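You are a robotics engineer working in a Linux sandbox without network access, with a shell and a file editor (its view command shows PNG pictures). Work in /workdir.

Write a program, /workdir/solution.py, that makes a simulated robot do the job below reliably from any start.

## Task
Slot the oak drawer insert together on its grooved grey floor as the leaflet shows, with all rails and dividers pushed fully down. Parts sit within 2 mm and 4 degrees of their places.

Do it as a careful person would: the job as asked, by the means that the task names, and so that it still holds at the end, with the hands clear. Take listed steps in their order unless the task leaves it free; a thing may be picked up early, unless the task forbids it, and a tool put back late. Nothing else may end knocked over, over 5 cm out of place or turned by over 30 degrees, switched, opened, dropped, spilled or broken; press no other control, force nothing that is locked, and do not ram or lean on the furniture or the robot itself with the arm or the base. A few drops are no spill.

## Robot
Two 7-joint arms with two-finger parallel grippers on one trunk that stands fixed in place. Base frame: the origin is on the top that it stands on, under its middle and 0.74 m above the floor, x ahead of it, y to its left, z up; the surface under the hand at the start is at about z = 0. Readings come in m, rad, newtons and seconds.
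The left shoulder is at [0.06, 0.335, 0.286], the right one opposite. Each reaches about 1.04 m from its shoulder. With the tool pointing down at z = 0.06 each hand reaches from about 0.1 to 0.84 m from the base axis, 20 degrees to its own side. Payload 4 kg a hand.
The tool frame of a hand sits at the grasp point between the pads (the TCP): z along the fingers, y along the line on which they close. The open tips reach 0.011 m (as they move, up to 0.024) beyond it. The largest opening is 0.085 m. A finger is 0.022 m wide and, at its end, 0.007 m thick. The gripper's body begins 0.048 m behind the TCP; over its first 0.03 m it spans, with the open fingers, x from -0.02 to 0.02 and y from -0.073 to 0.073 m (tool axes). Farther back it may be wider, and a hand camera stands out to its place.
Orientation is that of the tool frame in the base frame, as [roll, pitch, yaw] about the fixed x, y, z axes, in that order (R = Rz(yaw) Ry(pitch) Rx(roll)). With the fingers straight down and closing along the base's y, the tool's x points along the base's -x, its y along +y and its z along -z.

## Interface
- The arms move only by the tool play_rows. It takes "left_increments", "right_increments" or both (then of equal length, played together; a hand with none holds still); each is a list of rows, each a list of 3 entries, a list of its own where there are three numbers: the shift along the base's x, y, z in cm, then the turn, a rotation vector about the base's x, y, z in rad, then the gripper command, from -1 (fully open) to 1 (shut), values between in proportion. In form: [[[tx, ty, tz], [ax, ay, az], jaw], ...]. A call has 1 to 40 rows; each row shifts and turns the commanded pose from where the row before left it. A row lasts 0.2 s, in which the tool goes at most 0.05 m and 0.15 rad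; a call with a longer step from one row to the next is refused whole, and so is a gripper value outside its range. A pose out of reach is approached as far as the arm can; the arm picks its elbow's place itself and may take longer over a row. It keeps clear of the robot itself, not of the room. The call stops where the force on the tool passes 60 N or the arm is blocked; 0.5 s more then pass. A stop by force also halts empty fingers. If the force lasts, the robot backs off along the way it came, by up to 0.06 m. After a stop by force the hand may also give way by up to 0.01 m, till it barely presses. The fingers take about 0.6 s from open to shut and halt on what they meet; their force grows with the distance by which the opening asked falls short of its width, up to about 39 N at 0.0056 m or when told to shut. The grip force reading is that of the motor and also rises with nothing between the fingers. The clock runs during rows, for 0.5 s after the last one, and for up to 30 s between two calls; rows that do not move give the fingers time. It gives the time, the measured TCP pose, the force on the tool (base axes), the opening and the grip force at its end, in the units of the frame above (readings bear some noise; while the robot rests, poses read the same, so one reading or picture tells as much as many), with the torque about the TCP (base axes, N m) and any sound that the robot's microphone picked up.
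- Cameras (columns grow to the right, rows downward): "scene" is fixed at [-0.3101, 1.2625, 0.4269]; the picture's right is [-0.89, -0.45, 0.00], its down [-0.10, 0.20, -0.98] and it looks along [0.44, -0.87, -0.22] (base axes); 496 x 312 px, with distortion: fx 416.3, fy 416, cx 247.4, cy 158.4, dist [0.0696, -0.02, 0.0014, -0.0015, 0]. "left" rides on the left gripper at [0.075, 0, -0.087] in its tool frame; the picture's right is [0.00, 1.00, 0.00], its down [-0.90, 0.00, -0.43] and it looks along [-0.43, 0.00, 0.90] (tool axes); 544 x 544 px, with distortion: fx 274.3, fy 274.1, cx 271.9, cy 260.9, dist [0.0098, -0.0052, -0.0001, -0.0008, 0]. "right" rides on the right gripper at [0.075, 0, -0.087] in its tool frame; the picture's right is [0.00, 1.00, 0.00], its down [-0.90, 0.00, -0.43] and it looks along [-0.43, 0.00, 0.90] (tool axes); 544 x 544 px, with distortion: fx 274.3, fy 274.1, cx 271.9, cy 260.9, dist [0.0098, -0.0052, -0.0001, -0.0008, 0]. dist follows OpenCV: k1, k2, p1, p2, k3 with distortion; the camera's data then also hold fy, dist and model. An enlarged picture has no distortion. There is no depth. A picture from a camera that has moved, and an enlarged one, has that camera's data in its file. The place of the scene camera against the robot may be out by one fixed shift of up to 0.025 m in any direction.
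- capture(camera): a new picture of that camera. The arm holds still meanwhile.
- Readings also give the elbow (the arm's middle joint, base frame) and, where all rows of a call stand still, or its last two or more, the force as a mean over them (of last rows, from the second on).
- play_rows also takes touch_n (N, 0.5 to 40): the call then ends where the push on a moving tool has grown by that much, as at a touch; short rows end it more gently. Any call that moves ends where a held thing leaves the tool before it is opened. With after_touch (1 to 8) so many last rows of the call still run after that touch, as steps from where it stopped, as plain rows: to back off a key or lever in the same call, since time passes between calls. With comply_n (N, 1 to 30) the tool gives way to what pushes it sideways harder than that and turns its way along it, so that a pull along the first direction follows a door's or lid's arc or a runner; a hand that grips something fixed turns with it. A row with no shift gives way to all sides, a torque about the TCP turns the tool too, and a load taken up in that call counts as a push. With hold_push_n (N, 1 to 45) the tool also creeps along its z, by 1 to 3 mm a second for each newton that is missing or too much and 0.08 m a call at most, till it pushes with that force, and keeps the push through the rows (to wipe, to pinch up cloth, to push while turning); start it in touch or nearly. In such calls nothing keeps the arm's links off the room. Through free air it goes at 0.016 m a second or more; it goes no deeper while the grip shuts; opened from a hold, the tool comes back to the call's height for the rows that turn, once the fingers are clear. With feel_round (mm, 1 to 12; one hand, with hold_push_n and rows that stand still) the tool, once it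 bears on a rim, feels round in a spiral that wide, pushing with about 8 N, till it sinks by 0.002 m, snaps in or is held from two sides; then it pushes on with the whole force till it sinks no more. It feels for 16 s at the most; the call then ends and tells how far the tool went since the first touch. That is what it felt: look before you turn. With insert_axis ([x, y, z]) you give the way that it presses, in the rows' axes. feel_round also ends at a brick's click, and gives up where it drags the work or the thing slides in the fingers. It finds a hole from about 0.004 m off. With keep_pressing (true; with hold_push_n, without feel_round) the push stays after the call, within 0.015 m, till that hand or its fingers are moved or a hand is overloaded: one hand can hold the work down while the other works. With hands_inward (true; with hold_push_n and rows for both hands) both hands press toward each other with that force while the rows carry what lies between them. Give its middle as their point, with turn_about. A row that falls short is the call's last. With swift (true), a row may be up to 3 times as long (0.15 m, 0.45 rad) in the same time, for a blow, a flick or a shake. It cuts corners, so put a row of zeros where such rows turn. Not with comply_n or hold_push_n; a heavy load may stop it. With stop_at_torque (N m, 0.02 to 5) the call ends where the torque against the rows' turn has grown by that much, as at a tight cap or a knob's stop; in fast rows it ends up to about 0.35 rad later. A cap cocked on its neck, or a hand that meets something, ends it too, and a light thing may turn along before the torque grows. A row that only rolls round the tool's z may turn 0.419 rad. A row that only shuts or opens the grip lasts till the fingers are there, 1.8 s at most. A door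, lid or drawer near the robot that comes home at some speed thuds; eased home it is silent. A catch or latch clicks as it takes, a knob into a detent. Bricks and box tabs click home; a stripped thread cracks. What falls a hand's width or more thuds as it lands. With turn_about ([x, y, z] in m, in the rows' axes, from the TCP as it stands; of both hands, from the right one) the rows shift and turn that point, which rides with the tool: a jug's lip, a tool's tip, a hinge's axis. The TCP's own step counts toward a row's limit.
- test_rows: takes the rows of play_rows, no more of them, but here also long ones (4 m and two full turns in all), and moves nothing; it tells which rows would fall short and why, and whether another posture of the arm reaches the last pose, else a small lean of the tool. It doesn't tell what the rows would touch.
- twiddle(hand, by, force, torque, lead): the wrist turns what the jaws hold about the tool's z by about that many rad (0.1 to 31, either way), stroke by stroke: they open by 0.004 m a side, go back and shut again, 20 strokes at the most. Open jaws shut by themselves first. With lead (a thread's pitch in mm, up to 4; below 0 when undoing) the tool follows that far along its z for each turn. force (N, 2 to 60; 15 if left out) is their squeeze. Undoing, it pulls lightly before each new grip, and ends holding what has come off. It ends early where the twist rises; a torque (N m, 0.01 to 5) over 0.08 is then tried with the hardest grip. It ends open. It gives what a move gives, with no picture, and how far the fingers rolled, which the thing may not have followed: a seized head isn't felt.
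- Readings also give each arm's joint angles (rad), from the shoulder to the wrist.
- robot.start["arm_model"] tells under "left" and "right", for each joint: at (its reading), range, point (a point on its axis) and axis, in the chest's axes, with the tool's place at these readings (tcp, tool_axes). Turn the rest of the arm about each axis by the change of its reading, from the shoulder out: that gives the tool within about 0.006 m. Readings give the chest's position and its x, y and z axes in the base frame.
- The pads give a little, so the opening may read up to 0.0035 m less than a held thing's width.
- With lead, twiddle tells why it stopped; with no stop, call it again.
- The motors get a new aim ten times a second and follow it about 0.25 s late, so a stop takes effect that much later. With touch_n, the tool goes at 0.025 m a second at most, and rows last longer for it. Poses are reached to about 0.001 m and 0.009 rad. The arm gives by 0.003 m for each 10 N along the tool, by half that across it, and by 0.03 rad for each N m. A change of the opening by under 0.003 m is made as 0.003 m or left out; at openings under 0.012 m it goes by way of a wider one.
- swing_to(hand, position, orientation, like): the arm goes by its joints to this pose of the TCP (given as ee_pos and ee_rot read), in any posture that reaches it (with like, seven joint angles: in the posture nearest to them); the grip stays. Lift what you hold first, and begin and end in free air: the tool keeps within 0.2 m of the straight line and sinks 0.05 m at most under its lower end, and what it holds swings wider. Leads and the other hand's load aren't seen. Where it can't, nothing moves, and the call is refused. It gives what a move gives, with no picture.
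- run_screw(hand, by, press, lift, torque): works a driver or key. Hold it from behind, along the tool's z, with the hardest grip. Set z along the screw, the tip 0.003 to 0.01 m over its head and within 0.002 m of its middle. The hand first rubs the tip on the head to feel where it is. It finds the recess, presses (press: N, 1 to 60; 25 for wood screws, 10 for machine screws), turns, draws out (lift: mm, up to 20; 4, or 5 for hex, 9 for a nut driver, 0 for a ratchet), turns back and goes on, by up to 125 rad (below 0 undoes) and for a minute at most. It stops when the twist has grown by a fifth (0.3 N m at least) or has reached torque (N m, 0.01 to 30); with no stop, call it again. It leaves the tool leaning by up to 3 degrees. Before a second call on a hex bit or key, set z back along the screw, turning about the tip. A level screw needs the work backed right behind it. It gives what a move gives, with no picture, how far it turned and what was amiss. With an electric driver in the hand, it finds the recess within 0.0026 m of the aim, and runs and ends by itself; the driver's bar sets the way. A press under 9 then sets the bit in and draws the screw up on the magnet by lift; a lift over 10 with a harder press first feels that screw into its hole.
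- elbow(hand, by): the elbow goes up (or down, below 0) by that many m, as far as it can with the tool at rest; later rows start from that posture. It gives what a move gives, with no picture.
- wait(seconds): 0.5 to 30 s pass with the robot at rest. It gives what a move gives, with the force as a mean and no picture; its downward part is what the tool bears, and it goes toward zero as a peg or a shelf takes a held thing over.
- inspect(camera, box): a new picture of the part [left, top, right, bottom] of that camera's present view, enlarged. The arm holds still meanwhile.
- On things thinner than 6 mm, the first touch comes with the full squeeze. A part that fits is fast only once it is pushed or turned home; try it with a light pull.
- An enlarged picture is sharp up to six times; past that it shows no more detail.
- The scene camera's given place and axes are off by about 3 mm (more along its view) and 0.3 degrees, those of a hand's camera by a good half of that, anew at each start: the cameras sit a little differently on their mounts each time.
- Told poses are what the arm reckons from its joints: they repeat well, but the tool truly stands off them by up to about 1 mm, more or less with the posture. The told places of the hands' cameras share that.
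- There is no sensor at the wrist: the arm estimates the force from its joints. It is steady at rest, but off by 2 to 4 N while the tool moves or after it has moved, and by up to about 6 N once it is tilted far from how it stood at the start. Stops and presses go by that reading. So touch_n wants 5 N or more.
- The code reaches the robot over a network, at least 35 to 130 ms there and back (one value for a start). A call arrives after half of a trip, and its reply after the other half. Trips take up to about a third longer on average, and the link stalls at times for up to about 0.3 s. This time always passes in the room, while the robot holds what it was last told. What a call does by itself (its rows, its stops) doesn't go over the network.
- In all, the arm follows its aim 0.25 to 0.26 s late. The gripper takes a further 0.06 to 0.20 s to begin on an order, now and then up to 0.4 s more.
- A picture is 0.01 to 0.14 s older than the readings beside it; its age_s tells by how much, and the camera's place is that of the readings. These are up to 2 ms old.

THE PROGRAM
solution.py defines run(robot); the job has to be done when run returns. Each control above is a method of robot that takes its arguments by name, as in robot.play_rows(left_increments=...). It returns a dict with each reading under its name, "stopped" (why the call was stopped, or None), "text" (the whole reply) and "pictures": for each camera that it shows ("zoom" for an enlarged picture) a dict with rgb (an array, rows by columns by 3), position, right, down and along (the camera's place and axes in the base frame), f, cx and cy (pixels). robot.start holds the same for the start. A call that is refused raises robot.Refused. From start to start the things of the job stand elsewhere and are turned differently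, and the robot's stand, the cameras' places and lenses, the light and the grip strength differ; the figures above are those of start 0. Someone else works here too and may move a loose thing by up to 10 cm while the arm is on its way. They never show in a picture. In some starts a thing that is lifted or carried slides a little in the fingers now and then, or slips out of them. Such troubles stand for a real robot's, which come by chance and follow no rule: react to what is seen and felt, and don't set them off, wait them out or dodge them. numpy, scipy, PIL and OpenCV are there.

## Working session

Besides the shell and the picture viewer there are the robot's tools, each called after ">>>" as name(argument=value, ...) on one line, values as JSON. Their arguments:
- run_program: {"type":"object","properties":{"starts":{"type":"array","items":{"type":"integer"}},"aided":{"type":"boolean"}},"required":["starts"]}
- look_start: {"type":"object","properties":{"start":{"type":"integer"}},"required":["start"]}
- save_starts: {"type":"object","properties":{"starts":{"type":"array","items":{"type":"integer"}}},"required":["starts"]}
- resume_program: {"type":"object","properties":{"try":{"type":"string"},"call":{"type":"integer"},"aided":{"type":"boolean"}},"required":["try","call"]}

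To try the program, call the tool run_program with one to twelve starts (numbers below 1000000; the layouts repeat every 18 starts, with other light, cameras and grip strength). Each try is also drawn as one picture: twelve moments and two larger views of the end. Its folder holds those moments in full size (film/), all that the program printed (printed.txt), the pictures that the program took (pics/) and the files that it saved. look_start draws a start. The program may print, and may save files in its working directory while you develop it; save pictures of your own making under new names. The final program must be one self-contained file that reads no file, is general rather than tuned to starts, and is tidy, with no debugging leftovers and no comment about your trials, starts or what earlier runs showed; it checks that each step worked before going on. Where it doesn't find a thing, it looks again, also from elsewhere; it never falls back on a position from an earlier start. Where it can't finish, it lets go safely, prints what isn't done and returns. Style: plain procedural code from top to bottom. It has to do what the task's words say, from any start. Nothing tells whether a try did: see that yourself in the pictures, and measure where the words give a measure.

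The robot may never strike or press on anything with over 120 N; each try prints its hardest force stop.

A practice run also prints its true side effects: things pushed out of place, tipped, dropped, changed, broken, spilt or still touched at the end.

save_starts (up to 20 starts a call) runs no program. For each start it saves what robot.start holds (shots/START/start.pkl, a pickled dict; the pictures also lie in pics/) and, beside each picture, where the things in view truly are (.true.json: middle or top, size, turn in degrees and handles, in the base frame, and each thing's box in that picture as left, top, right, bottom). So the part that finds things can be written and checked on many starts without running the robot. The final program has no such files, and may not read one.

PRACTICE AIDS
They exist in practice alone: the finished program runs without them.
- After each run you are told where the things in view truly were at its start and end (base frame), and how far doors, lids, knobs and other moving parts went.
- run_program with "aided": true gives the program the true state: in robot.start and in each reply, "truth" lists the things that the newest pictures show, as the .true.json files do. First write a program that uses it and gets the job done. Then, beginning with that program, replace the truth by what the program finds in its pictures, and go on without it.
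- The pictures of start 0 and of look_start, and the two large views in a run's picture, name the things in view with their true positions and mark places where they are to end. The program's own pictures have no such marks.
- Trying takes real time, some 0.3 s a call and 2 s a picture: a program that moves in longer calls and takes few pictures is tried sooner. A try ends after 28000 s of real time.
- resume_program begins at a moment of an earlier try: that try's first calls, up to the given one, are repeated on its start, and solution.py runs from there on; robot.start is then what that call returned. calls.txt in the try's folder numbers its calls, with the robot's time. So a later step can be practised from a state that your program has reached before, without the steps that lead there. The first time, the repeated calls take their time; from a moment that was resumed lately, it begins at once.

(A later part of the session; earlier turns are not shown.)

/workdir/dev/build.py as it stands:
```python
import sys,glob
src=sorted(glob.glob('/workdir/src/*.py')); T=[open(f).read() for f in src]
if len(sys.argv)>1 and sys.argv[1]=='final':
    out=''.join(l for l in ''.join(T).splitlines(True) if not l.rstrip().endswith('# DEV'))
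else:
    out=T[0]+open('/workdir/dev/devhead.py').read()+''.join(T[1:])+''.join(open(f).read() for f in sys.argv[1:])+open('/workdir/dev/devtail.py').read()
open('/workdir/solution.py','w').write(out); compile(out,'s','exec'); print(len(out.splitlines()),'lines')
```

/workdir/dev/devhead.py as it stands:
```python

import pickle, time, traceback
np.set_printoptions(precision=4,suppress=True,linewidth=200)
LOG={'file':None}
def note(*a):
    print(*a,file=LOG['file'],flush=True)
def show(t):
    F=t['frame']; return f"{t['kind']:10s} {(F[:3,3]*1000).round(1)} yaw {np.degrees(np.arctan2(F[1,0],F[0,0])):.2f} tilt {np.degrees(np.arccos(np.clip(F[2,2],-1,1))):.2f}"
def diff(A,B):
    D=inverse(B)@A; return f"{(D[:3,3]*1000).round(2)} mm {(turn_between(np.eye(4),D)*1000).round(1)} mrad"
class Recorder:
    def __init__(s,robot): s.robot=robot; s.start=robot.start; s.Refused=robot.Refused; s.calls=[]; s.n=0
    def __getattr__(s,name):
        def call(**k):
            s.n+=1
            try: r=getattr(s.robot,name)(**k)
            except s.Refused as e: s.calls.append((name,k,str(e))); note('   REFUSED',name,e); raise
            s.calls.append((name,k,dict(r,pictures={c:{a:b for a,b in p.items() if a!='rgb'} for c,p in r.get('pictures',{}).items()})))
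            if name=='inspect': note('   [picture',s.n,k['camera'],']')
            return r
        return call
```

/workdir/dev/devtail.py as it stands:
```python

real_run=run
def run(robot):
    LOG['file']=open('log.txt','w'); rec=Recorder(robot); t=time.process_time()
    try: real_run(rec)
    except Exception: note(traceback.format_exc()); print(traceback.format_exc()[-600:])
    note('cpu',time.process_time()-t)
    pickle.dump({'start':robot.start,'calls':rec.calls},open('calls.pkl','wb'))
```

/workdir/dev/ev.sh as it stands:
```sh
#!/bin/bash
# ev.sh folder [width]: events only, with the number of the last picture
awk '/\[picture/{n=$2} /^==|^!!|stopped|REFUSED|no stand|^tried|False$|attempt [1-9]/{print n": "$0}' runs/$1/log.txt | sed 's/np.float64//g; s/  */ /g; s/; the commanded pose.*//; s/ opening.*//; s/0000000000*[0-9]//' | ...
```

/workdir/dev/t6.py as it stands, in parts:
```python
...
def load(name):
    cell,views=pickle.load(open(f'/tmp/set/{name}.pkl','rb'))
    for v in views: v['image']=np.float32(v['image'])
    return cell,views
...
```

>>> run_program(starts=[36,42,44,45,48,49,50,52], aided=true)

```text
start 36: the program ran to its end; ended at 1728 s after 940 calls; force stops 0; side effects: none; picture: runs/015_start36/film.png
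truly, at the start (base frame, m): grooved insert floor middle [0.344, 0.068, 0.006], turned -91.0 degrees; cross rail middle [0.42, -0.19, 0.034], turned 0.0 degrees; cross rail middle [0.42, -0.24, 0.034], turned 0.0 degrees; cross rail middle [0.42, -0.29, 0.034], turned 0.0 degrees; long rail middle [0.392, 0.478, 0.032], turned -1.0 degrees; long rail middle [0.39, 0.428, 0.032], turned -1.0 degrees; long rail middle [0.389, 0.378, 0.032], turned -1.0 degrees; long rail middle [0.388, 0.328, 0.032], turned -1.0 degrees; short dark divider middle [0.077, -0.086, 0.023], turned -114.0 degrees; short dark divider middle [0.114, -0.184, 0.023], turned -179.0 degrees; short dark divider middle [0.22, -0.299, 0.032], turned 140.0 degrees; short dark divider middle [0.241, -0.404, 0.006], turned 133.0 degrees; drawer insert leaflet middle [0.575, 0.065, 0.133], turned -90.0 degrees; small carcass door middle [0.729, -0.111, 0.191], turned to 0.0 degrees (shut 0.0, open 100.0); cross rail board middle [0.375, -0.265, 0.009], turned -90.0 degrees; long rail board middle [0.39, 0.403, 0.009], turned -91.0 degrees
truly, at the end (base frame, m): grooved insert floor middle [0.344, 0.068, 0.006], turned -91.0 degrees; cross rail middle [0.343, 0.033, 0.033], turned -1.0 degrees; cross rail middle [0.346, 0.193, 0.033], turned -1.0 degrees; cross rail middle [0.342, -0.057, 0.033], turned 179.0 degrees; long rail middle [0.374, 0.068, 0.035], turned -91.0 degrees; long rail middle [0.314, 0.069, 0.035], turned -91.0 degrees; long rail middle [0.434, 0.066, 0.035], turned -91.0 degrees; long rail middle [0.254, 0.07, 0.035], turned -91.0 degrees; short dark divider middle [0.285, 0.139, 0.035], turned 179.0 degrees; short dark divider middle [0.405, 0.137, 0.035], turned 179.0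 degrees; short dark divider middle [0.344, 0.089, 0.035], turned 179.0 degrees; short dark divider middle [0.283, -0.011, 0.035], turned -1.0 degrees; long rail board middle [0.39, 0.403, 0.009], turned -91.0 degrees
truly, parts that move: small carcass door turns from 0 (shut) to 100 (open) degrees: 0 at the start, 0 to 0 on the way, 0 at the end; front left foot stem slides from 0 (shut) to 10 (open) mm: -0 at the start, -0 to -0 on the way, -0 at the end; front right foot stem slides from 0 (shut) to 10 (open) mm: -0 at the start, -0 to -0 on the way, -0 at the end; front right foot turns from 0 (shut) to 720 (open) degrees: -0 at the start, -0 to -0 on the way, -0 at the end; front left foot turns from 0 (shut) to 720 (open) degrees: -0 at the start, -0 to -0 on the way, -0 at the end; left carcass side slides from 0 (shut) to 4 (open) mm: -0 at the start, -0 to -0 on the way, -0 at the end; right carcass side slides from 0 (shut) to 4 (open) mm: 3 at the start, 3 to 3 on the way, 3 at the end
Trouble: injected drop.
Trouble: injected drop.
Trouble: a divider slipped out of the fingers.
Trouble: a divider slipped out of the fingers.
Trouble: injected drop.
All rails and dividers are slotted in.

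start 42: the program ran to its end; ended at 1706 s after 971 calls; force stops 0; side effects: none; picture: runs/015_start42/film.png
truly, at the start (base frame, m): grooved insert floor middle [0.288, 0.094, 0.006], turned 140.0 degrees; cross rail middle [0.505, -0.146, 0.034], turned -1.0 degrees; cross rail middle [0.504, -0.196, 0.034], turned -1.0 degrees; cross rail middle [0.504, -0.246, 0.034], turned -1.0 degrees; long rail middle [0.402, 0.527, 0.032], turned 2.0 degrees; long rail middle [0.404, 0.477, 0.032], turned 2.0 degrees; long rail middle [0.405, 0.427, 0.032], turned 2.0 degrees; long rail middle [0.407, 0.378, 0.032], turned 2.0 degrees; short dark divider middle [0.21, -0.126, 0.023], turned 164.0 degrees; short dark divider middle [0.271, -0.202, 0.023], turned 82.0 degrees; short dark divider middle [0.511, -0.303, 0.032], turned 81.0 degrees; short dark divider middle [0.418, -0.323, 0.032], turned -71.0 degrees; drawer insert leaflet middle [0.625, 0.115, 0.133], turned -90.0 degrees; cross rail board middle [0.459, -0.22, 0.009], turned -91.0 degrees; long rail board middle [0.405, 0.452, 0.009], turned -88.0 degrees; small carcass door middle [0.779, -0.061, 0.191], turned to 0.0 degrees (shut 0.0, open 100.0)
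truly, at the end (base frame, m): grooved insert floor middle [0.286, 0.094, 0.006], turned 139.0 degrees; cross rail middle [0.191, 0.175, 0.033], turned 49.0 degrees; cross rail middle [0.381, 0.013, 0.033], turned 49.0 degrees; cross rail middle [0.259, 0.117, 0.033], turned 49.0 degrees; long rail middle [0.266, 0.071, 0.035], turned 139.0 degrees; long rail middle [0.305, 0.117, 0.035], turned 139.0 degrees; long rail middle [0.227, 0.025, 0.035], turned 139.0 degrees; long rail middle [0.344, 0.163, 0.035], turned 139.0 degrees; short dark divider middle [0.264, 0.192, 0.035], turned 49.0 degrees; short dark divider middle [0.3, 0.003, 0.035], turned 50.0 degrees; short dark divider middle [0.378, 0.094, 0.035], turned 49.0 degrees; short dark divider middle [0.301, 0.081, 0.035], turned -131.0 degrees; long rail board middle [0.405, 0.452, 0.009], turned -88.0 degrees
truly, parts that move: small carcass door turns from 0 (shut) to 100 (open) degrees: 0 at the start, 0 to 0 on the way, 0 at the end; right carcass side slides from 0 (shut) to 4 (open) mm: 3 at the start, 3 to 3 on the way, 3 at the end
Trouble: injected drop.
Trouble: injected drop.
Trouble: no long rail is in sight and within reach.
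Trouble: injected drop.
All rails and dividers are slotted in.

start 44: the program ran to its end; ended at 1912 s after 1022 calls; force stops 0; side effects: none; picture: runs/015_start44/film.png
truly, at the start (base frame, m): grooved insert floor middle [0.385, 0.015, 0.006], turned -89.0 degrees; cross rail middle [0.518, -0.279, 0.034], turned -10.0 degrees; cross rail middle [0.51, -0.328, 0.034], turned -10.0 degrees; cross rail middle [0.501, -0.378, 0.034], turned -10.0 degrees; long rail middle [0.323, 0.496, 0.012], turned -156.0 degrees; long rail middle [0.409, 0.377, 0.032], turned 1.0 degrees; long rail middle [0.41, 0.327, 0.032], turned 1.0 degrees; long rail middle [0.3, 0.219, 0.023], turned 169.0 degrees; short dark divider middle [0.282, -0.165, 0.023], turned 160.0 degrees; short dark divider middle [0.317, -0.3, 0.032], turned 45.0 degrees; short dark divider middle [0.574, -0.419, 0.032], turned 174.0 degrees; short dark divider middle [0.483, -0.442, 0.032], turned 76.0 degrees; cross rail board middle [0.461, -0.345, 0.009], turned -100.0 degrees; drawer insert leaflet middle [0.625, 0.015, 0.133], turned -90.0 degrees; small carcass door middle [0.779, -0.161, 0.191], turned to 0.0 degrees (shut 0.0, open 100.0); long rail board middle [0.41, 0.352, 0.009], turned -89.0 degrees
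truly, at the end (base frame, m): grooved insert floor middle [0.381, 0.016, 0.006], turned -89.0 degrees; cross rail middle [0.378, 0.141, 0.033], turned -179.0 degrees; cross rail middle [0.382, -0.019, 0.033], turned 1.0 degrees; cross rail middle [0.384, -0.109, 0.033], turned -179.0 degrees; long rail middle [0.471, 0.018, 0.035], turned -89.0 degrees; long rail middle [0.351, 0.015, 0.035], turned -89.0 degrees; long rail middle [0.291, 0.013, 0.035], turned -89.0 degrees; long rail middle [0.411, 0.017, 0.035], turned -89.0 degrees; short dark divider middle [0.323, -0.066, 0.035], turned 1.0 degrees; short dark divider middle [0.44, 0.087, 0.035], turned 1.0 degrees; short dark divider middle [0.381, 0.036, 0.035], turned -179.0 degrees; short dark divider middle [0.319, 0.084, 0.035], turned 1.0 degrees
truly, parts that move: small carcass door turns from 0 (shut) to 100 (open) degrees: 0 at the start, 0 to 0 on the way, 0 at the end; front right foot turns from 0 (shut) to 720 (open) degrees: -0 at the start, -0 to -0 on the way, -0 at the end; right carcass side slides from 0 (shut) to 4 (open) mm: 3 at the start, 3 to 3 on the way, 3 at the end; front left foot turns from 0 (shut) to 720 (open) degrees: -0 at the start, -0 to -0 on the way, -0 at the end; left carcass side slides from 0 (shut) to 4 (open) mm: -0 at the start, -0 to -0 on the way, -0 at the end
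Trouble: a long rail slipped out of the fingers.
Trouble: the right hand did not get where it should.
Trouble: injected drop.
Trouble: injected drop.
Trouble: a long rail slipped out of the fingers.
Trouble: injected drop.
All rails and dividers are slotted in.

start 45: the program ran to its end; ended at 1140 s after 651 calls; force stops 0; side effects: none; picture: runs/015_start45/film.png
truly, at the start (base frame, m): grooved insert floor middle [0.275, 0.067, 0.006], turned 13.0 degrees; cross rail middle [0.47, -0.19, 0.034], turned 0.0 degrees; cross rail middle [0.47, -0.24, 0.034], turned 0.0 degrees; cross rail middle [0.47, -0.29, 0.034], turned 0.0 degrees; long rail middle [0.405, 0.478, 0.032], turned 2.0 degrees; long rail middle [0.407, 0.429, 0.032], turned 2.0 degrees; long rail middle [0.409, 0.379, 0.032], turned 2.0 degrees; long rail middle [0.411, 0.329, 0.032], turned 2.0 degrees; short dark divider middle [0.116, -0.145, 0.023], turned -131.0 degrees; short dark divider middle [0.268, -0.115, 0.023], turned 163.0 degrees; short dark divider middle [0.349, -0.391, 0.023], turned -162.0 degrees; short dark divider middle [0.245, -0.348, 0.027], turned 27.0 degrees; cross rail board middle [0.425, -0.265, 0.009], turned -90.0 degrees; drawer insert leaflet middle [0.625, 0.065, 0.133], turned -90.0 degrees; long rail board middle [0.408, 0.404, 0.009], turned -88.0 degrees; small carcass door middle [0.779, -0.111, 0.191], turned to 0.0 degrees (shut 0.0, open 100.0)
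truly, at the end (base frame, m): grooved insert floor middle [0.276, 0.065, 0.006], turned 13.0 degrees; cross rail middle [0.398, 0.093, 0.033], turned -77.0 degrees; cross rail middle [0.31, 0.073, 0.033], turned -77.0 degrees; cross rail middle [0.155, 0.036, 0.033], turned -77.0 degrees; long rail middle [0.283, 0.035, 0.035], turned 13.0 degrees; long rail middle [0.269, 0.094, 0.035], turned 13.0 degrees; long rail middle [0.255, 0.152, 0.035], turned 13.0 degrees; long rail middle [0.297, -0.023, 0.035], turned 13.0 degrees; short dark divider middle [0.222, -0.011, 0.035], turned 103.0 degrees; short dark divider middle [0.194, 0.107, 0.035], turned -77.0 degrees; short dark divider middle [0.368, 0.024, 0.035], turned -77.0 degrees; short dark divider middle [0.256, 0.059, 0.035], turned -76.0 degrees; long rail board middle [0.408, 0.404, 0.009], turned -88.0 degrees
truly, parts that move: small carcass door turns from 0 (shut) to 100 (open) degrees: 0 at the start, 0 to 0 on the way, 0 at the end
Trouble: injected drop.
Trouble: injected drop.
Trouble: injected drop.
All rails and dividers are slotted in.

start 48: the program ran to its end; ended at 1362 s after 763 calls; force stops 0; side effects: none; picture: runs/015_start48/film.png
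truly, at the start (base frame, m): grooved insert floor middle [0.301, 0.047, 0.006], turned -133.0 degrees; cross rail middle [0.453, -0.235, 0.034], turned 6.0 degrees; cross rail middle [0.459, -0.285, 0.034], turned 6.0 degrees; cross rail middle [0.464, -0.335, 0.034], turned 6.0 degrees; long rail middle [0.425, 0.47, 0.032], turned 0.0 degrees; long rail middle [0.425, 0.42, 0.032], turned 0.0 degrees; long rail middle [0.425, 0.37, 0.032], turned 0.0 degrees; long rail middle [0.425, 0.32, 0.032], turned 0.0 degrees; short dark divider middle [0.183, -0.137, 0.023], turned -18.0 degrees; short dark divider middle [0.11, -0.216, 0.023], turned -63.0 degrees; short dark divider middle [0.237, -0.397, 0.006], turned -69.0 degrees; short dark divider middle [0.463, -0.152, 0.023], turned 7.0 degrees; drawer insert leaflet middle [0.626, 0.052, 0.133], turned -92.0 degrees; cross rail board middle [0.416, -0.314, 0.009], turned -84.0 degrees; long rail board middle [0.425, 0.395, 0.009], turned -90.0 degrees; small carcass door middle [0.779, -0.111, 0.191], turned to 0.0 degrees (shut 0.0, open 100.0)
truly, at the end (base frame, m): grooved insert floor middle [0.301, 0.047, 0.006], turned -133.0 degrees; cross rail middle [0.385, 0.139, 0.033], turned -43.0 degrees; cross rail middle [0.215, -0.044, 0.033], turned 137.0 degrees; cross rail middle [0.276, 0.022, 0.033], turned -43.0 degrees; long rail middle [0.234, 0.109, 0.035], turned -133.0 degrees; long rail middle [0.322, 0.027, 0.035], turned -133.0 degrees; long rail middle [0.278, 0.068, 0.035], turned -133.0 degrees; long rail middle [0.366, -0.014, 0.035], turned -133.0 degrees; short dark divider middle [0.392, 0.058, 0.035], turned -43.0 degrees; short dark divider middle [0.304, 0.14, 0.035], turned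 137.0 degrees; short dark divider middle [0.202, 0.03, 0.035], turned -43.0 degrees; short dark divider middle [0.314, 0.062, 0.035], turned -43.0 degrees; long rail board middle [0.425, 0.395, 0.009], turned -90.0 degrees
truly, parts that move: small carcass door turns from 0 (shut) to 100 (open) degrees: 0 at the start, 0 to 0 on the way, 0 at the end; front right foot turns from 0 (shut) to 720 (open) degrees: -0 at the start, -0 to -0 on the way, -0 at the end; front left foot stem slides from 0 (shut) to 10 (open) mm: -0 at the start, -0 to -0 on the way, -0 at the end; front left foot turns from 0 (shut) to 720 (open) degrees: -0 at the start, -0 to -0 on the way, -0 at the end
Trouble: injected drop.
Trouble: injected drop.
Trouble: injected drop.
All rails and dividers are slotted in.

start 49: the program ran to its end; ended at 1117 s after 641 calls; force stops 0; side effects: none; picture: runs/015_start49/film.png
truly, at the start (base frame, m): grooved insert floor middle [0.293, 0.068, 0.006], turned -96.0 degrees; cross rail middle [0.445, -0.203, 0.034], turned 1.0 degrees; cross rail middle [0.446, -0.253, 0.034], turned 1.0 degrees; cross rail middle [0.447, -0.303, 0.034], turned 1.0 degrees; long rail middle [0.434, 0.497, 0.032], turned -176.0 degrees; long rail middle [0.375, 0.42, 0.032], turned 0.0 degrees; long rail middle [0.375, 0.37, 0.032], turned 0.0 degrees; long rail middle [0.375, 0.32, 0.032], turned 0.0 degrees; short dark divider middle [0.27, -0.155, 0.027], turned -102.0 degrees; short dark divider middle [0.084, -0.132, 0.023], turned -148.0 degrees; short dark divider middle [0.331, -0.42, 0.006], turned -149.0 degrees; short dark divider middle [0.424, -0.377, 0.032], turned -143.0 degrees; drawer insert leaflet middle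 [0.558, 0.061, 0.133], turned -92.0 degrees; small carcass door middle [0.729, -0.111, 0.191], turned to 0.0 degrees (shut 0.0, open 100.0); cross rail board middle [0.402, -0.279, 0.009], turned -89.0 degrees; long rail board middle [0.375, 0.395, 0.009], turned -90.0 degrees
truly, at the end (base frame, m): grooved insert floor middle [0.293, 0.067, 0.006], turned -96.0 degrees; cross rail middle [0.281, -0.057, 0.033], turned -6.0 degrees; cross rail middle [0.306, 0.191, 0.033], turned -6.0 degrees; cross rail middle [0.29, 0.032, 0.033], turned 174.0 degrees; long rail middle [0.323, 0.064, 0.035], turned -96.0 degrees; long rail middle [0.264, 0.07, 0.035], turned -96.0 degrees; long rail middle [0.383, 0.058, 0.035], turned -96.0 degrees; long rail middle [0.204, 0.076, 0.035], turned -96.0 degrees; short dark divider middle [0.295, 0.087, 0.035], turned -6.0 degrees; short dark divider middle [0.36, 0.131, 0.035], turned -6.0 degrees; short dark divider middle [0.225, -0.006, 0.035], turned -6.0 degrees; short dark divider middle [0.24, 0.143, 0.035], turned 174.0 degrees; long rail board middle [0.375, 0.395, 0.009], turned -90.0 degrees
truly, parts that move: small carcass door turns from 0 (shut) to 100 (open) degrees: 0 at the start, 0 to 0 on the way, 0 at the end; front right foot turns from 0 (shut) to 720 (open) degrees: -0 at the start, -0 to -0 on the way, -0 at the end; front left foot turns from 0 (shut) to 720 (open) degrees: -0 at the start, -0 to -0 on the way, -0 at the end; left carcass side slides from 0 (shut) to 4 (open) mm: -0 at the start, -0 to -0 on the way, -0 at the end
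Trouble: injected drop.
Trouble: injected drop.
Trouble: injected drop.
All rails and dividers are slotted in.

start 50: the program ran to its end; ended at 1841 s after 933 calls; force stops 0; side effects: none; picture: runs/015_start50/film.png
truly, at the start (base frame, m): grooved insert floor middle [0.258, 0.092, 0.006], turned 26.0 degrees; cross rail middle [0.42, -0.19, 0.034], turned 0.0 degrees; cross rail middle [0.42, -0.24, 0.034], turned 0.0 degrees; cross rail middle [0.42, -0.29, 0.034], turned 0.0 degrees; long rail middle [0.441, 0.545, 0.006], turned 4.0 degrees; long rail middle [0.375, 0.42, 0.032], turned 0.0 degrees; long rail middle [0.375, 0.37, 0.032], turned 0.0 degrees; long rail middle [0.375, 0.32, 0.032], turned 0.0 degrees; short dark divider middle [0.145, -0.146, 0.023], turned -80.0 degrees; short dark divider middle [0.209, -0.122, 0.023], turned -87.0 degrees; short dark divider middle [0.181, -0.298, 0.006], turned -58.0 degrees; short dark divider middle [0.332, -0.394, 0.027], turned -94.0 degrees; long rail board middle [0.375, 0.395, 0.009], turned -90.0 degrees; small carcass door middle [0.729, -0.111, 0.191], turned to 0.0 degrees (shut 0.0, open 100.0); drawer insert leaflet middle [0.575, 0.065, 0.133], turned -90.0 degrees; cross rail board middle [0.375, -0.265, 0.009], turned -90.0 degrees
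truly, at the end (base frame, m): grooved insert floor middle [0.259, 0.085, 0.006], turned 28.0 degrees; cross rail middle [0.29, 0.101, 0.033], turned 118.0 degrees; cross rail middle [0.37, 0.143, 0.033], turned 118.0 degrees; cross rail middle [0.149, 0.027, 0.033], turned -62.0 degrees; long rail middle [0.217, 0.165, 0.035], turned 28.0 degrees; long rail middle [0.273, 0.058, 0.035], turned 28.0 degrees; long rail middle [0.245, 0.112, 0.035], turned 28.0 degrees; long rail middle [0.301, 0.005, 0.035], turned 28.0 degrees; short dark divider middle [0.169, 0.105, 0.035], turned -62.0 degrees; short dark divider middle [0.358, 0.069, 0.035], turned 117.0 degrees; short dark divider middle [0.225, -0.001, 0.035], turned -62.0 degrees; short dark divider middle [0.242, 0.076, 0.035], turned 118.0 degrees; long rail board middle [0.375, 0.395, 0.009], turned -90.0 degrees
truly, parts that move: small carcass door turns from 0 (shut) to 100 (open) degrees: 0 at the start, 0 to 0 on the way, 0 at the end; front right foot stem slides from 0 (shut) to 10 (open) mm: -0 at the start, -0 to -0 on the way, -0 at the end; front right foot turns from 0 (shut) to 720 (open) degrees: -0 at the start, -0 to -0 on the way, -0 at the end; front left foot turns from 0 (shut) to 720 (open) degrees: -0 at the start, -0 to -0 on the way, -0 at the end; left carcass side slides from 0 (shut) to 4 (open) mm: -0 at the start, -0 to -0 on the way, -0 at the end; shop vacuum switch turns from -7 (shut) to 7 (open) degrees: -7 at the start, -7 to -7 on the way, -7 at the end
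Trouble: a cross rail slipped out of the fingers.
Trouble: injected drop.
Trouble: the floor has been moved.
Trouble: a divider is not where it was.
Trouble: injected drop.
Trouble: a divider slipped out of the fingers.
Trouble: injected drop.
All rails and dividers are slotted in.

start 52: the program ran to its end; ended at 1816 s after 912 calls; force stops 0; side effects: none; picture: runs/015_start52/film.png
truly, at the start (base frame, m): grooved insert floor middle [0.327, 0.111, 0.006], turned -96.0 degrees; cross rail middle [0.447, -0.219, 0.034], turned 11.0 degrees; cross rail middle [0.456, -0.268, 0.034], turned 11.0 degrees; cross rail middle [0.466, -0.317, 0.034], turned 11.0 degrees; long rail middle [0.437, 0.553, 0.011], turned -166.0 degrees; long rail middle [0.386, 0.428, 0.032], turned 1.0 degrees; long rail middle [0.387, 0.378, 0.032], turned 1.0 degrees; long rail middle [0.388, 0.328, 0.032], turned 1.0 degrees; short dark divider middle [0.136, -0.21, 0.023], turned 6.0 degrees; short dark divider middle [0.209, -0.054, 0.023], turned -62.0 degrees; short dark divider middle [0.527, -0.385, 0.032], turned -72.0 degrees; short dark divider middle [0.385, -0.387, 0.032], turned 36.0 degrees; cross rail board middle [0.417, -0.301, 0.009], turned -79.0 degrees; small carcass door middle [0.729, -0.111, 0.191], turned to 0.0 degrees (shut 0.0, open 100.0); drawer insert leaflet middle [0.576, 0.063, 0.133], turned -88.0 degrees; long rail board middle [0.387, 0.403, 0.009], turned -89.0 degrees
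truly, at the end (base frame, m): grooved insert floor middle [0.326, 0.11, 0.006], turned -96.0 degrees; cross rail middle [0.322, 0.076, 0.033], turned -6.0 degrees; cross rail middle [0.339, 0.235, 0.033], turned 174.0 degrees; cross rail middle [0.312, -0.014, 0.033], turned -6.0 degrees; long rail middle [0.415, 0.101, 0.035], turned -96.0 degrees; long rail middle [0.295, 0.113, 0.035], turned -96.0 degrees; long rail middle [0.236, 0.12, 0.035], turned -96.0 degrees; long rail middle [0.355, 0.107, 0.035], turned -96.0 degrees; short dark divider middle [0.273, 0.187, 0.035], turned -6.0 degrees; short dark divider middle [0.257, 0.037, 0.035], turned 174.0 degrees; short dark divider middle [0.393, 0.174, 0.035], turned 174.0 degrees; short dark divider middle [0.328, 0.13, 0.035], turned -6.0 degrees; long rail board middle [0.387, 0.403, 0.009], turned -89.0 degrees
truly, parts that move: small carcass door turns from 0 (shut) to 100 (open) degrees: 0 at the start, 0 to 0 on the way, 0 at the end; left carcass side slides from 0 (shut) to 4 (open) mm: -0 at the start, -0 to -0 on the way, -0 at the end; front right foot stem slides from 0 (shut) to 10 (open) mm: -0 at the start, -0 to -0 on the way, -0 at the end; front left foot stem slides from 0 (shut) to 10 (open) mm: -0 at the start, -0 to -0 on the way, -0 at the end; front left foot turns from 0 (shut) to 720 (open) degrees: -0 at the start, -0 to -0 on the way, -0 at the end
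Trouble: a cross rail slipped out of the fingers.
Trouble: a long rail slipped out of the fingers.
Trouble: injected drop.
Trouble: a divider slipped out of the fingers.
Trouble: injected drop.
All rails and dividers are slotted in.
```

```bash
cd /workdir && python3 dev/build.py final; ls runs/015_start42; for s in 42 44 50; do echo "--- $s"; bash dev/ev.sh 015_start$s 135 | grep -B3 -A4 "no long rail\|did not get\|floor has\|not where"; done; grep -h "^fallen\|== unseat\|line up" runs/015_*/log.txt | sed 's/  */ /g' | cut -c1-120
```

```text
1698 lines
calls.pkl
calls.txt
film
film.png
log.txt
pics
printed.txt
solution.py
--- 42
478: == unseat ('long rail', 0, 90) for divider [331.1 140.1 39.3] yaw 78.17 tilt 73.13
478: == take right long rail [230.2 25.2 34.6] yaw 139.62 tilt 0.01 cost 0.03 at [0.007 0. 0.0265] way [ 0. 0. -1.] depth 0.02
493: == aside right long rail [510. 80. 22.5] yaw 90.00 tilt 0.00 2.99
493: !! TROUBLE no long rail is in sight and within reach
530: tried 0 [('l', 0.8, 2.7), ('l', 0.82, 1.57), ('l', 0.81, 1.29), ('d', 0.88, 1.09), ('d', 0.85, 0.66), ('d', 0.77, 0.63), ('d', 0.7
536: == take left divider [331.1 140.3 39.3] yaw 78.60 tilt 73.38 cost 5.56 at [0. 0.0226 0.003 ] way [ 0. -0.8776 -0.4794] depth 0.007
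546: == aside left divider [430. 240. 6.] yaw 180.00 tilt 90.00 1.56
546: == take right long rail [ 469.9 -400.6 22.5] yaw 179.90 tilt 0.24 cost 0.28 at [0.0011 0. 0.0285] way [ 0.2474 0. -0.9689] depth 0
--- 44
121: stopped stopped in row 7 (right hand): the held thing left the tool
121: !! TROUBLE a long rail slipped out of the fingers
121: stopped stopped (right hand): the held thing left the tool
121: !! TROUBLE the right hand did not get where it should
157: tried 1 [('l', 0.85, 4.09), ('l', 0.88, 3.18), ('l', 0.9, 2.79), ('l', 0.83, 2.57), ('d', 0.87, 0.88), ('d', 0.81, 0.61), ('d', 0.
163: == take right long rail [301.3 220.5 22.7] yaw 168.39 tilt 0.25 cost 0.03 at [0.007 0. 0.0265] way [ 0. 0. -1.] depth 0.02
175: == slot right ('long rail', 0, 30) 0.12 0.026
203: == take left long rail [409.9 377.7 31.8] yaw 1.13 tilt 0.08 cost 0.1 at [0.007 0. 0.0265] way [ 0. 0. -1.] depth 0.02
--- 50
396: == take left divider [ 144.2 -145.8 22.7] yaw 100.16 tilt 0.41 cost 0.06 at [0. 0. 0.0265] way [ 0. 0. -1.] depth 0.02
409: == slot left ('divider', -70, -60) 0.08 0.026
429: attempt 1 height 7.6 [0.0076 0.0045]
444: !! TROUBLE the floor has been moved
444: == aside left divider [310. -80. 22.5] yaw 0.00 tilt 0.00 0.16
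444: stopped stopped in row 3 (left hand): the force on the tool changed by as much as was asked
484: tried 0 [('d', 0.9, 1.07), ('d', 0.9, 1.03), ('d', 0.89, 0.93), ('d', 0.87, 0.57)]
490: == take right divider [309.2 -79.5 22.7] yaw 0.33 tilt 0.39 cost 0.13 at [0. 0. 0.0265] way [ 0. 0. -1.] depth 0.02
501: == aside right divider [390. -80. 22.5] yaw 90.00 tilt 0.00 0.35
501: stopped stopped in row 3 (right hand): the force on the tool changed by as much as was asked
501: == take right divider [390.2 -79.7 52. ] yaw 90.18 tilt 0.11 cost 0.0 at [0. 0. 0.0265] way [ 0. 0. -1.] depth 0.02
509: !! TROUBLE a divider is not where it was
540: tried 1 [('d', 0.89, 1.16), ('d', 0.89, 0.94), ('d', 0.87, 0.78), ('d', 0.85, 0.59)]
546: == take right divider [ 390.5 -123. 23.2] yaw 89.85 tilt 0.07 cost 0.03 at [0. 0. 0.0265] way [ 0. 0. -1.] depth 0.02
557: == slot right ('divider', -70, 60) 0.01 0.026
585: == take left divider [ 208.5 -121.6 23. ] yaw 93.40 tilt 0.34 cost 0.25 at [-0.0059 0. 0.0285] way [ 0.2474 0. -0.9689] depth 0.02
fallen divider [345.2 90.6 17.9] yaw -92.03 tilt 90.67 9 481 461 0.67 False
== unseat ('long rail', 0, 30) for divider [345.1 90.6 17.8] yaw -92.03 tilt 90.53
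== unseat ('long rail', 0, -30) for divider [345.1 90.6 17.8] yaw -92.03 tilt 90.53
fallen divider [331.2 140.1 39.3] yaw 78.17 tilt 73.14 10 553 539 0.67 False
== unseat ('long rail', 0, -30) for divider [331.1 140.1 39.3] yaw 78.17 tilt 73.13
== unseat ('divider', -70, 60) for divider [331.1 140.1 39.3] yaw 78.17 tilt 73.13
== unseat ('long rail', 0, 30) for divider [331.1 140.1 39.3] yaw 78.17 tilt 73.13
== unseat ('long rail', 0, 90) for divider [331.1 140.1 39.3] yaw 78.17 tilt 73.13
fallen divider [323.8 98.3 38.5] yaw 151.41 tilt 74.07 10 431 427 0.8 False
== unseat ('long rail', 0, -30) for divider [323.8 98.2 38.6] yaw 151.49 tilt 74.14
== unseat ('divider', -70, 60) for divider [323.8 98.2 38.6] yaw 151.49 tilt 74.14
== unseat ('long rail', 0, 30) for divider [323.8 98.2 38.6] yaw 151.49 tilt 74.14
== line up again [-4.94 -0.49 -0.95] mm [ -3.6 202.7 8.4] mrad
== line up again [13.1 -0.3 8.74] mm [ -1.4 -500.6 -7.6] mrad
fallen divider [240.9 165.4 67. ] yaw -6.87 tilt 31.73 10 424 421 0.76 False
```

```bash
cd /workdir && awk '/\[picture 409/{f=1} /\[picture 512/{f=0} f' runs/015_start50/log.txt | grep -v "down \|picture\|^floor\|^cross\|^long\|^trunk\|^leaflet\|^stand\|^wall" | sed 's/  */ /g; s/np.float64//g' | cut -c1-150 | head -90; python3 - <<'E'
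import pickle,numpy as np
d=pickle.load(open('/workdir/runs/015_start50/calls.pkl','rb'))
for i,(n,k,r) in list(enumerate(d['calls']))[500:510]:
    if isinstance(r,str): print(i+1,n,r[:100]); continue
    print(i+1,n,list(k)[:3],np.round(r.get('right_ee_pos',0),3),np.round(r.get('right_ee_rot',0),2),r.get('right_finger_gap'),r.get('right_contact_force'))
E
```

```text
 slide? 0.62 [ 1.53 -0.03 -12.78] mm [ 0.2 -39. -5. ] mrad [0.82 0.13]
 grip [ 1.53 -0.03 -12.78] mm [ 0.2 -39. -5. ] mrad [0.82 0.13]
== slot left ('divider', -70, -60) 0.08 0.026000000000000002
 travel left [0.2208 0.0072 0.1632] [0.0007 0.0022] [-0. -0. -0. 0. 0. -0. -0.] 752.2
 grip [ 0.12 -0.49 0.22] mm [0. 0.4 0.2] mrad [0.79 0.14]
 floor [ 1.16 -1.11 0.25] mm [ 1. -1.5 0.6] mrad 0.88 seat [ 0.49 -0.07 0. ] mm [-0. 0. -4.1] mrad
 grip [-0.39 -0.06 -0.18] mm [0. 0.9 0.2] mrad [0.82 0.14]
 floor [0.15 0.22 0.06] mm [ 0.5 -2.1 -0.3] mrad 0.87 seat [0.31 0.03 0. ] mm [ 0. 0. -2.4] mrad
 attempt 0 height 25.8 [0.0264 0.0029]
 slide? 0.68 [-9.1 0.34 7.07] mm [ 1.1 -199.6 -1.2] mrad [0.74 0.15]
 grip [0.62 0.33 0.11] mm [-0. 0.5 -0.2] mrad [0.68 0.15]
 floor [-0.28 0.14 -0.11] mm [-3.6 -3.5 -0.7] mrad 0.89 seat [0.1 0.08 0. ] mm [ 0. -0. -1.6] mrad
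 attempt 1 height 7.6 [0.0076 0.0045]
 slide? 0.47 [-4.97 0.01 9.99] mm [ -3.3 532.4 0.7] mrad [0.82 0.14]
 grip [-4.97 0.01 9.99] mm [ -3.3 532.4 0.7] mrad [0.82 0.14]
 floor [-0.82 0.6 -0.19] mm [-4.9 8.1 -1.6] mrad 0.32 seat [ 0.09 -0.04 0. ] mm [-0. -0. 3.1] mrad
!! TROUBLE the floor has been moved
== aside left divider [310. -80. 22.5] yaw 0.00 tilt 0.00 0.16
 travel left [ 0.2991 -0.0799 0.1392] [0.0004 0.0043] [-0. 0. -0. -0. 0. 0. -0.] 788.0
 stopped stopped in row 3 (left hand): the force on the tool changed by as much as was asked; the commanded pose now lies on the row's line, as far al
 travel left [0.4736 0.3451 0.2533] [0.0002 0.0021] [-0. 0. 0. 0. 0. -0. -0.] 800.3
 travel left [0.25 0.62 0.35] [0.0004 0.0021] [-0. -0. -0. 0. 0. 0. 0.] 804.2
 travel right [ 0.4572 -0.3654 0.3907] [0.0005 0.0036] [-0. -0. -0. 0. 0. -0. -0.] 806.9
 travel right [ 0.3759 -0.0173 0.3913] [0.0007 0.0017] [-0. 0. -0.1 -0. 0. -0. -0. ] 809.6
 travel right [ 0.3759 -0.129 0.3841] [0.0003 0.0057] [-0. 0. 0. -0. -0. 0. 0.] 812.3
 travel right [ 0.1982 -0.1598 0.3803] [0.0006 0.0023] [-0.1 0. -0. -0. -0. 0. 0. ] 815.6
 travel right [ 0.1794 -0.3877 0.3776] [0.0007 0.0064] [-0. 0. -0. -0. 0. 0. 0.] 822.0
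 travel right [ 0.4521 -0.3502 0.3993] [0.0005 0.0047] [-0. 0. -0. -0. 0. 0. -0.] 828.1
 travel right [ 0.335 -0.2622 0.3653] [0.0007 0.002 ] [-0. 0. -0. -0. -0. 0. 0.] 831.0
 travel right [ 0.25 -0.62 0.35] [0.0004 0.0043] [ 0.1 -0. 0.1 0. -0. 0. 0. ] 835.6
 travel left [0.2284 0.1916 0.358 ] [0.0006 0.0038] [-0. -0. 0. -0. -0. 0. 0.] 840.5
 travel left [0.4099 0.2616 0.3921] [0.0006 0.0024] [ 0. -0. 0. 0. -0. -0. 0.] 844.4
 travel left [0.2201 0.3544 0.367 ] [0.0004 0.0056] [-0. -0. 0. 0. -0. -0. 0.] 847.6
 travel left [0.219 0.5311 0.3645] [0.0003 0.0025] [ 0.1 -0. 0.1 0. 0. -0. -0. ] 852.8
 travel left [0.4527 0.4588 0.3879] [0.0004 0.0041] [-0. 0. -0. -0. 0. 0. -0.] 859.1
 travel left [0.3308 0.42 0.3683] [0.0001 0.0048] [-0. -0. -0. 0. -0. -0. 0.] 863.5
 travel left [0.2027 0.0061 0.2752] [0.0002 0.0037] [-0. 0. -0. -0. 0. 0. -0.] 868.5
 travel left [0.3242 0.0923 0.2862] [0.0003 0.0052] [ 0. -0. 0. 0. -0. -0. 0.] 871.3
 travel left [0.2691 0.1649 0.2845] [0.0005 0.0024] [ 0.1 -0. 0.1 0. 0. -0. -0. ] 873.6
tried 0 [('d', 0.9, 1.07), ('d', 0.9, 1.03), ('d', 0.89, 0.93), ('d', 0.87, 0.57)]
divider [309.2 -79.5 22.7] yaw 0.33 tilt 0.39 [0.91 2.67]
divider [ 208.7 -121.6 23.1] yaw 93.41 tilt 0.46 [0.9 2.59]
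divider [ 181.1 -297.8 6.2] yaw -58.22 tilt 90.34 [0.89 2.38]
divider [ 331.4 -393.9 27.8] yaw -94.46 tilt 12.18 [0.87 1.53]
 travel left [ 0.2033 -0.0007 0.2754] [0.001 0.0019] [-0. 0. -0. -0. 0. 0. -0.] 903.9
 travel left [0.3247 0.0855 0.2864] [0.0007 0.0038] [-0. 0. -0. -0. -0. 0. 0.] 906.6
 travel left [0.2697 0.1581 0.2846] [0.0005 0.0029] [ 0.1 -0. 0.1 0. 0. -0. -0. ] 909.0
 seat ('cross rail', 35, 0) [ 0.53 -0.63 0.19] mm [-12.7 -1.4 -0.5] mrad 0.87 True
 seat ('cross rail', 125, 0) [ 0.57 -0.07 0.07] mm [ 9.1 -0.7 -0.2] mrad 0.89 True
 seat ('cross rail', -125, 0) [ 0.44 -0.42 0.22] mm [-0.1 -2. -1.7] mrad 0.86 True
 seat ('long rail', 0, -30) [ 0.85 -0.34 -0.25] mm [2.4 1.4 0.7] mrad 0.87 True
 seat ('long rail', 0, 30) [ 0.43 -0.26 -0.18] mm [6.5 1.6 0.8] mrad 0.85 True
 seat ('long rail', 0, -90) [ 0.08 -0.79 -0.31] mm [0.6 0.4 0.2] mrad 0.88 True
 seat ('long rail', 0, 90) [ 0.25 -0.22 -0.27] mm [-6.1 2.7 1.5] mrad 0.9 True
 travel left [0.25 0.62 0.35] [0.0004 0.0026] [ 0.1 -0. 0.1 0. -0. 0. 0. ] 916.0
== take right divider [309.2 -79.5 22.7] yaw 0.33 tilt 0.39 cost 0.13 at [0. 0. 0.0265] way [ 0. 0. -1.] depth 0.02 opening 0.026000000000000002
 travel right [ 0.3088 -0.0802 0.1392] [0.0007 0.0062] [-0. -0. -0. 0. 0. -0. -0.] 922.2
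 sight [-0.57 0.77 -0.3 ] mm [ 0. 0.1 -0.2] mrad 0.91
 sight [-0.35 0.74 -0.41] mm [0.1 0.3 0.3] mrad 0.91
 at grasp [-0.25 -0.01 -0.22] mm [-2.5 -1.8 -2.6] mrad [-0.3 -0.4 0.2]
 closed 0.0119 30.6 [-0.3 -0.6 0.2]
 slide? 0.47 [ 3.62 1.17 14.25] mm [ -0.2 -651.5 0.3] mrad [0.58 0.11]
 grip [ 3.62 1.17 14.25] mm [ -0.2 -651.5 0.3] mrad [0.58 0.11]
== aside right divider [390. -80. 22.5] yaw 90.00 tilt 0.00 0.35
 travel right [ 0.3912 -0.0754 0.1243] [0.0005 0.0037] [ 0. 0. 0. -0. -0. -0. 0.] 950.2
 stopped stopped in row 3 (right hand): the force on the tool changed by as much as was asked; the commanded pose now lies on the row's line, as far a
== take right divider [390.2 -79.7 52. ] yaw 90.18 tilt 0.11 cost 0.0 at [0. 0. 0.0265] way [ 0. 0. -1.] depth 0.02 opening 0.026000000000000002
 travel right [ 0.3904 -0.0796 0.1685] [0.0007 0.001 ] [ 0. 0. 0. 0. -0. -0. 0.] 961.5
 sight [-0.32 1.15 -0.29] mm [ 0.2 -0.2 -0.9] mrad 0.22
!! TROUBLE a divider is not where it was
 travel right [ 0.393 -0.0591 0.3908] [0.0005 0.0026] [ 0. -0. 0. -0. -0. 0. 0.] 969.3
 travel right [ 0.3923 -0.17 0.3865] [0.0001 0.006 ] [-0. -0. -0. -0. -0. 0. 0.] 972.0
 travel right [ 0.2224 -0.1175 0.3909] [0.0005 0.0042] [-0.1 0. -0.1 -0. 0. 0. -0. ] 975.0
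 travel right [ 0.2037 -0.3468 0.3768] [0.0003 0.003 ] [-0. -0. -0. -0. -0. 0. 0.] 980.2
 travel right [ 0.477 -0.3074 0.3928] [0.0003 0.0057] [-0. -0. -0. 0. 0. -0. -0.] 985.6
 travel right [ 0.3587 -0.2222 0.3708] [0.0002 0.0049] [-0.1 0. -0.1 -0. 0. 0. 0. ] 988.5
 travel right [ 0.25 -0.62 0.35] [0.0002 0.0019] [ 0. -0. 0. 0. -0. -0. 0.] 993.7
 travel left [0.2513 0.2301 0.354 ] [0.0003 0.0022] [-0. -0. -0. 0. -0. 0. 0.] 996.9
 travel left [0.4353 0.303 0.3963] [0.0003 0.0059] [ 0. 0. 0. -0. 0. 0. 0.] 1001.8
 travel left [0.2442 0.3942 0.3644] [0.0006 0.0063] [ 0. 0. 0. -0. 0. 0. -0.] 1005.6
 travel left [0.2416 0.5736 0.3724] [0.0004 0.0026] [ 0. -0. 0.1 -0. -0. 0. 0. ] 1009.0
 travel left [0.4685 0.4175 0.3812] [0.0007 0.0046] [ 0. -0. 0. -0. -0. 0. 0.] 1015.5
 travel left [0.3547 0.4602 0.3738] [0.0007 0.0039] [-0. 0. -0. -0. -0. 0. -0.] 1020.8
 travel left [ 0.1603 -0.036 0.2482] [0.0007 0.0048] [-0. -0. -0. 0. 0. 0. -0.] 1027.5
 travel left [0.3183 0.1279 0.2846] [0.0005 0.0025] [ 0. -0. 0. 0. -0. 0. 0.] 1031.8
 travel left [0.2301 0.1708 0.2798] [0.0003 0.0023] [-0. 0. -0. -0. -0. 0. -0.] 1034.1
tried 1 [('d', 0.89, 1.16), ('d', 0.89, 0.94), ('d', 0.87, 0.78), ('d', 0.85, 0.59)]
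divider [ 208.5 -121.6 23. ] yaw 93.40 tilt 0.34 [0.89 2.97]
divider [ 181. -297.8 6.4] yaw -58.34 tilt 90.21 [0.89 2.38]
divider [ 390.5 -123. 23.2] yaw 89.85 tilt 0.07 [0.87 2.12]
501 inspect ['camera', 'box'] 0 0 None None
502 swing_to ['hand', 'position', 'orientation'] [ 0.391 -0.076  0.124] [ 3.14 -0.65 -1.57] 0.0119 [0.3, 0.4, -0.3]
503 play_rows ['right_increments', 'touch_n'] [ 0.391 -0.075  0.063] [ 3.14 -0.65 -1.57] 0.0119 [-0.4, 0.3, 0.4]
504 play_rows ['right_increments'] [ 0.391 -0.075  0.064] [ 3.14 -0.65 -1.57] 0.0119 [-0.5, 0.0, -0.1]
505 play_rows ['right_increments'] [ 0.391 -0.075  0.064] [ 3.14 -0.65 -1.57] 0.0265 [-0.5, 0.0, 0.1]
506 play_rows ['right_increments'] [ 0.391 -0.032  0.119] [ 3.14 -0.65 -1.57] 0.0265 [-0.8, -0.7, -0.8]
507 play_rows ['right_increments'] [ 0.391 -0.033  0.119] [ 3.14 -0.65 -1.57] 0.0265 [-1.0, -0.7, -1.0]
508 swing_to ['hand', 'position', 'orientation'] [ 0.39  -0.079  0.168] [ 3.14 -0.   -1.57] 0.0265 [0.0, 0.1, 0.4]
509 inspect ['camera', 'box'] 0 0 None None
510 swing_to ['hand', 'position', 'orientation'] [ 0.393 -0.059  0.391] [-2.79  0.15  0.66] 0.0265 [-1.1, -0.9, -0.5]
```

View /workdir/runs/015_start42/film.png

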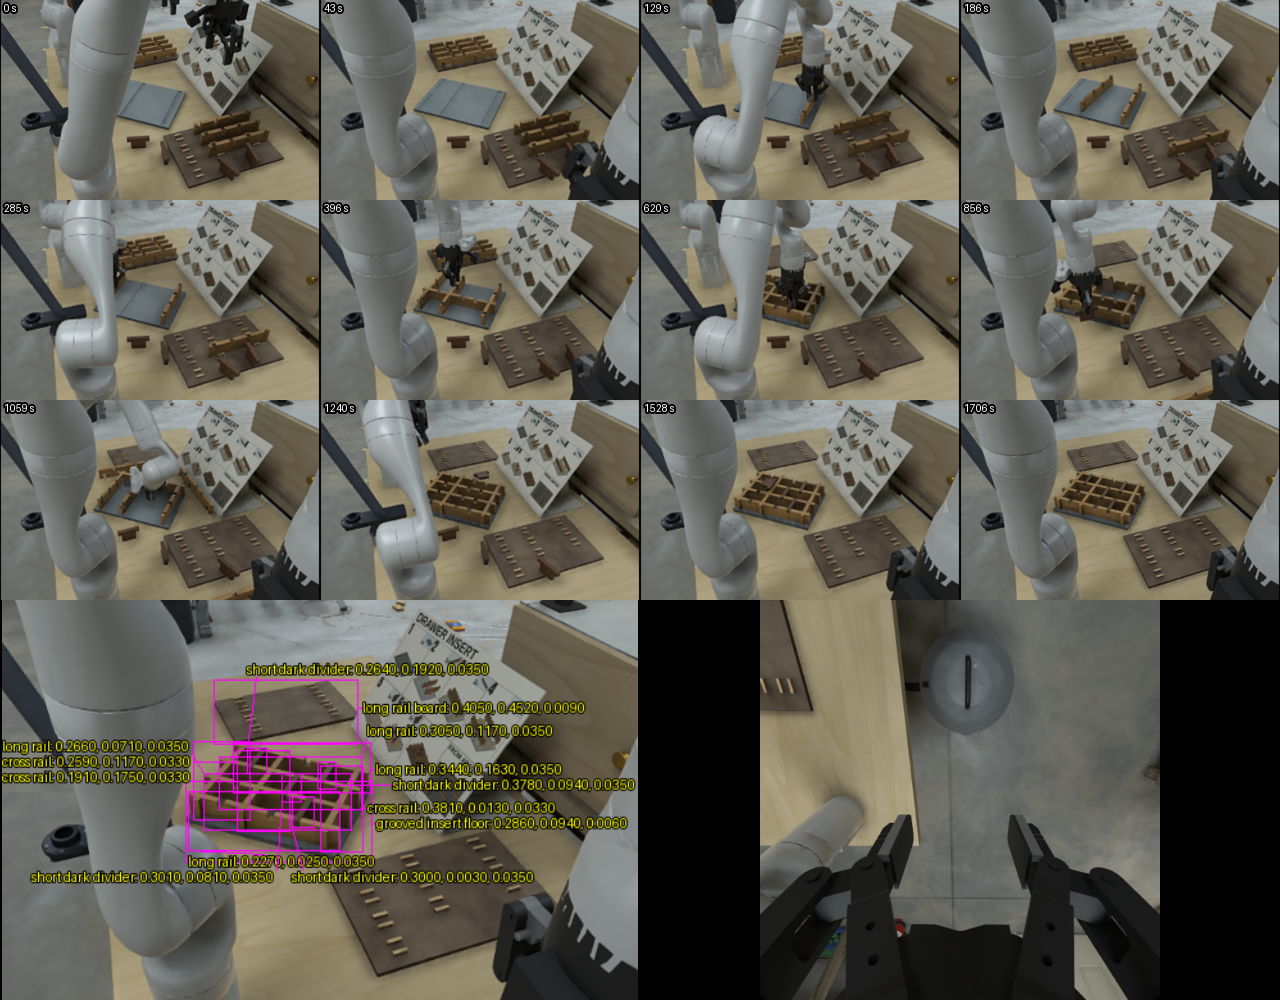

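```bash
cd /workdir && ls runs/015_start42/film; awk 'length>100' solution.py | wc -l; awk 'length>110' solution.py | wc -l; python3 -m pyflakes solution.py 2>&1 | head; python3 -m pycodestyle --version 2>&1 | head -1
```

```text
00_0s.png
01_43s.png
02_129s.png
03_186s.png
04_285s.png
05_396s.png
06_620s.png
07_856s.png
08_1059s.png
09_1240s.png
10_1528s.png
11_1706s.png
61
3
python3.13: No module named pyflakes
python3.13: No module named pycodestyle
```

```bash
cd /workdir && ls runs/002_start0 runs/002_start0/pics runs/003_start14/pics runs/004_start10/pics | head -70 | tr '\n' ' '; ls /workdir /workdir/dev | tr '\n' ' '
```

```text
runs/002_start0: calls.txt film film.png pics printed.txt solution.py  runs/002_start0/pics: 000_left.json 000_left.png 000_right.json 000_right.png 000_scene.json 000_scene.png 004_left.json 004_left.png 005_zoom.json 005_zoom.png 006_zoom.json 006_zoom.png 007_zoom.json 007_zoom.png 008_zoom.json 008_zoom.png 009_zoom.json 009_zoom.png 010_zoom.json 010_zoom.png  runs/003_start14/pics: 000_left.json 000_left.png 000_right.json 000_right.png 000_scene.json 000_scene.png 003_left.json 003_left.png 004_zoom.json 004_zoom.png 005_zoom.json 005_zoom.png 006_zoom.json 006_zoom.png 007_left.json 007_left.png 008_zoom.json 008_zoom.png 010_right.json 010_right.png 011_zoom.json 011_zoom.png 012_zoom.json 012_zoom.png 015_right.json 015_right.png 016_zoom.json 016_zoom.png 017_zoom.json 017_zoom.png 018_zoom.json 018_zoom.png 021_left.json 021_left.png 022_zoom.json 022_zoom.png 023_zoom.json 023_zoom.png 024_zoom.json /workdir: NOTES.md dev pics runs shots solution.py src start0 summ.py  /workdir/dev: build.py cache.py collect.py devhead.py devtail.py ed.py ev.sh ex1.py ex2.py ex3.py exA.py exD.py exS.py kin_test.py layout0.pkl layout1.pkl layout10.pkl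 layout11.pkl layout12.pkl layout13.pkl layout14.pkl layout15.pkl layout16.pkl layout17.pkl layout2.pkl layout3.pkl layout4.pkl layout5.pkl layout6.pkl layout7.pkl layout8.pkl layout9.pkl lg.sh lib.py mini.py mkset.py mock.py mock2.py mockall.sh mont.py pics.py slips.py sv.py t1.py t2.py t3.py t4.py t5.py t6.py tools.py truths.pkl 
```

```bash
cd /workdir && python3 - <<'E'
import cv2,numpy as np,glob
P=['runs/002_start0/pics/%03d_zoom.png'%k for k in range(5,11)]
I=[cv2.resize(cv2.imread(p),(500,500),interpolation=cv2.INTER_AREA) for p in P]
cv2.imwrite('/tmp/m.png',np.vstack([np.hstack(I[:3]),np.hstack(I[3:])]))
E
```

```text
(no output)
```

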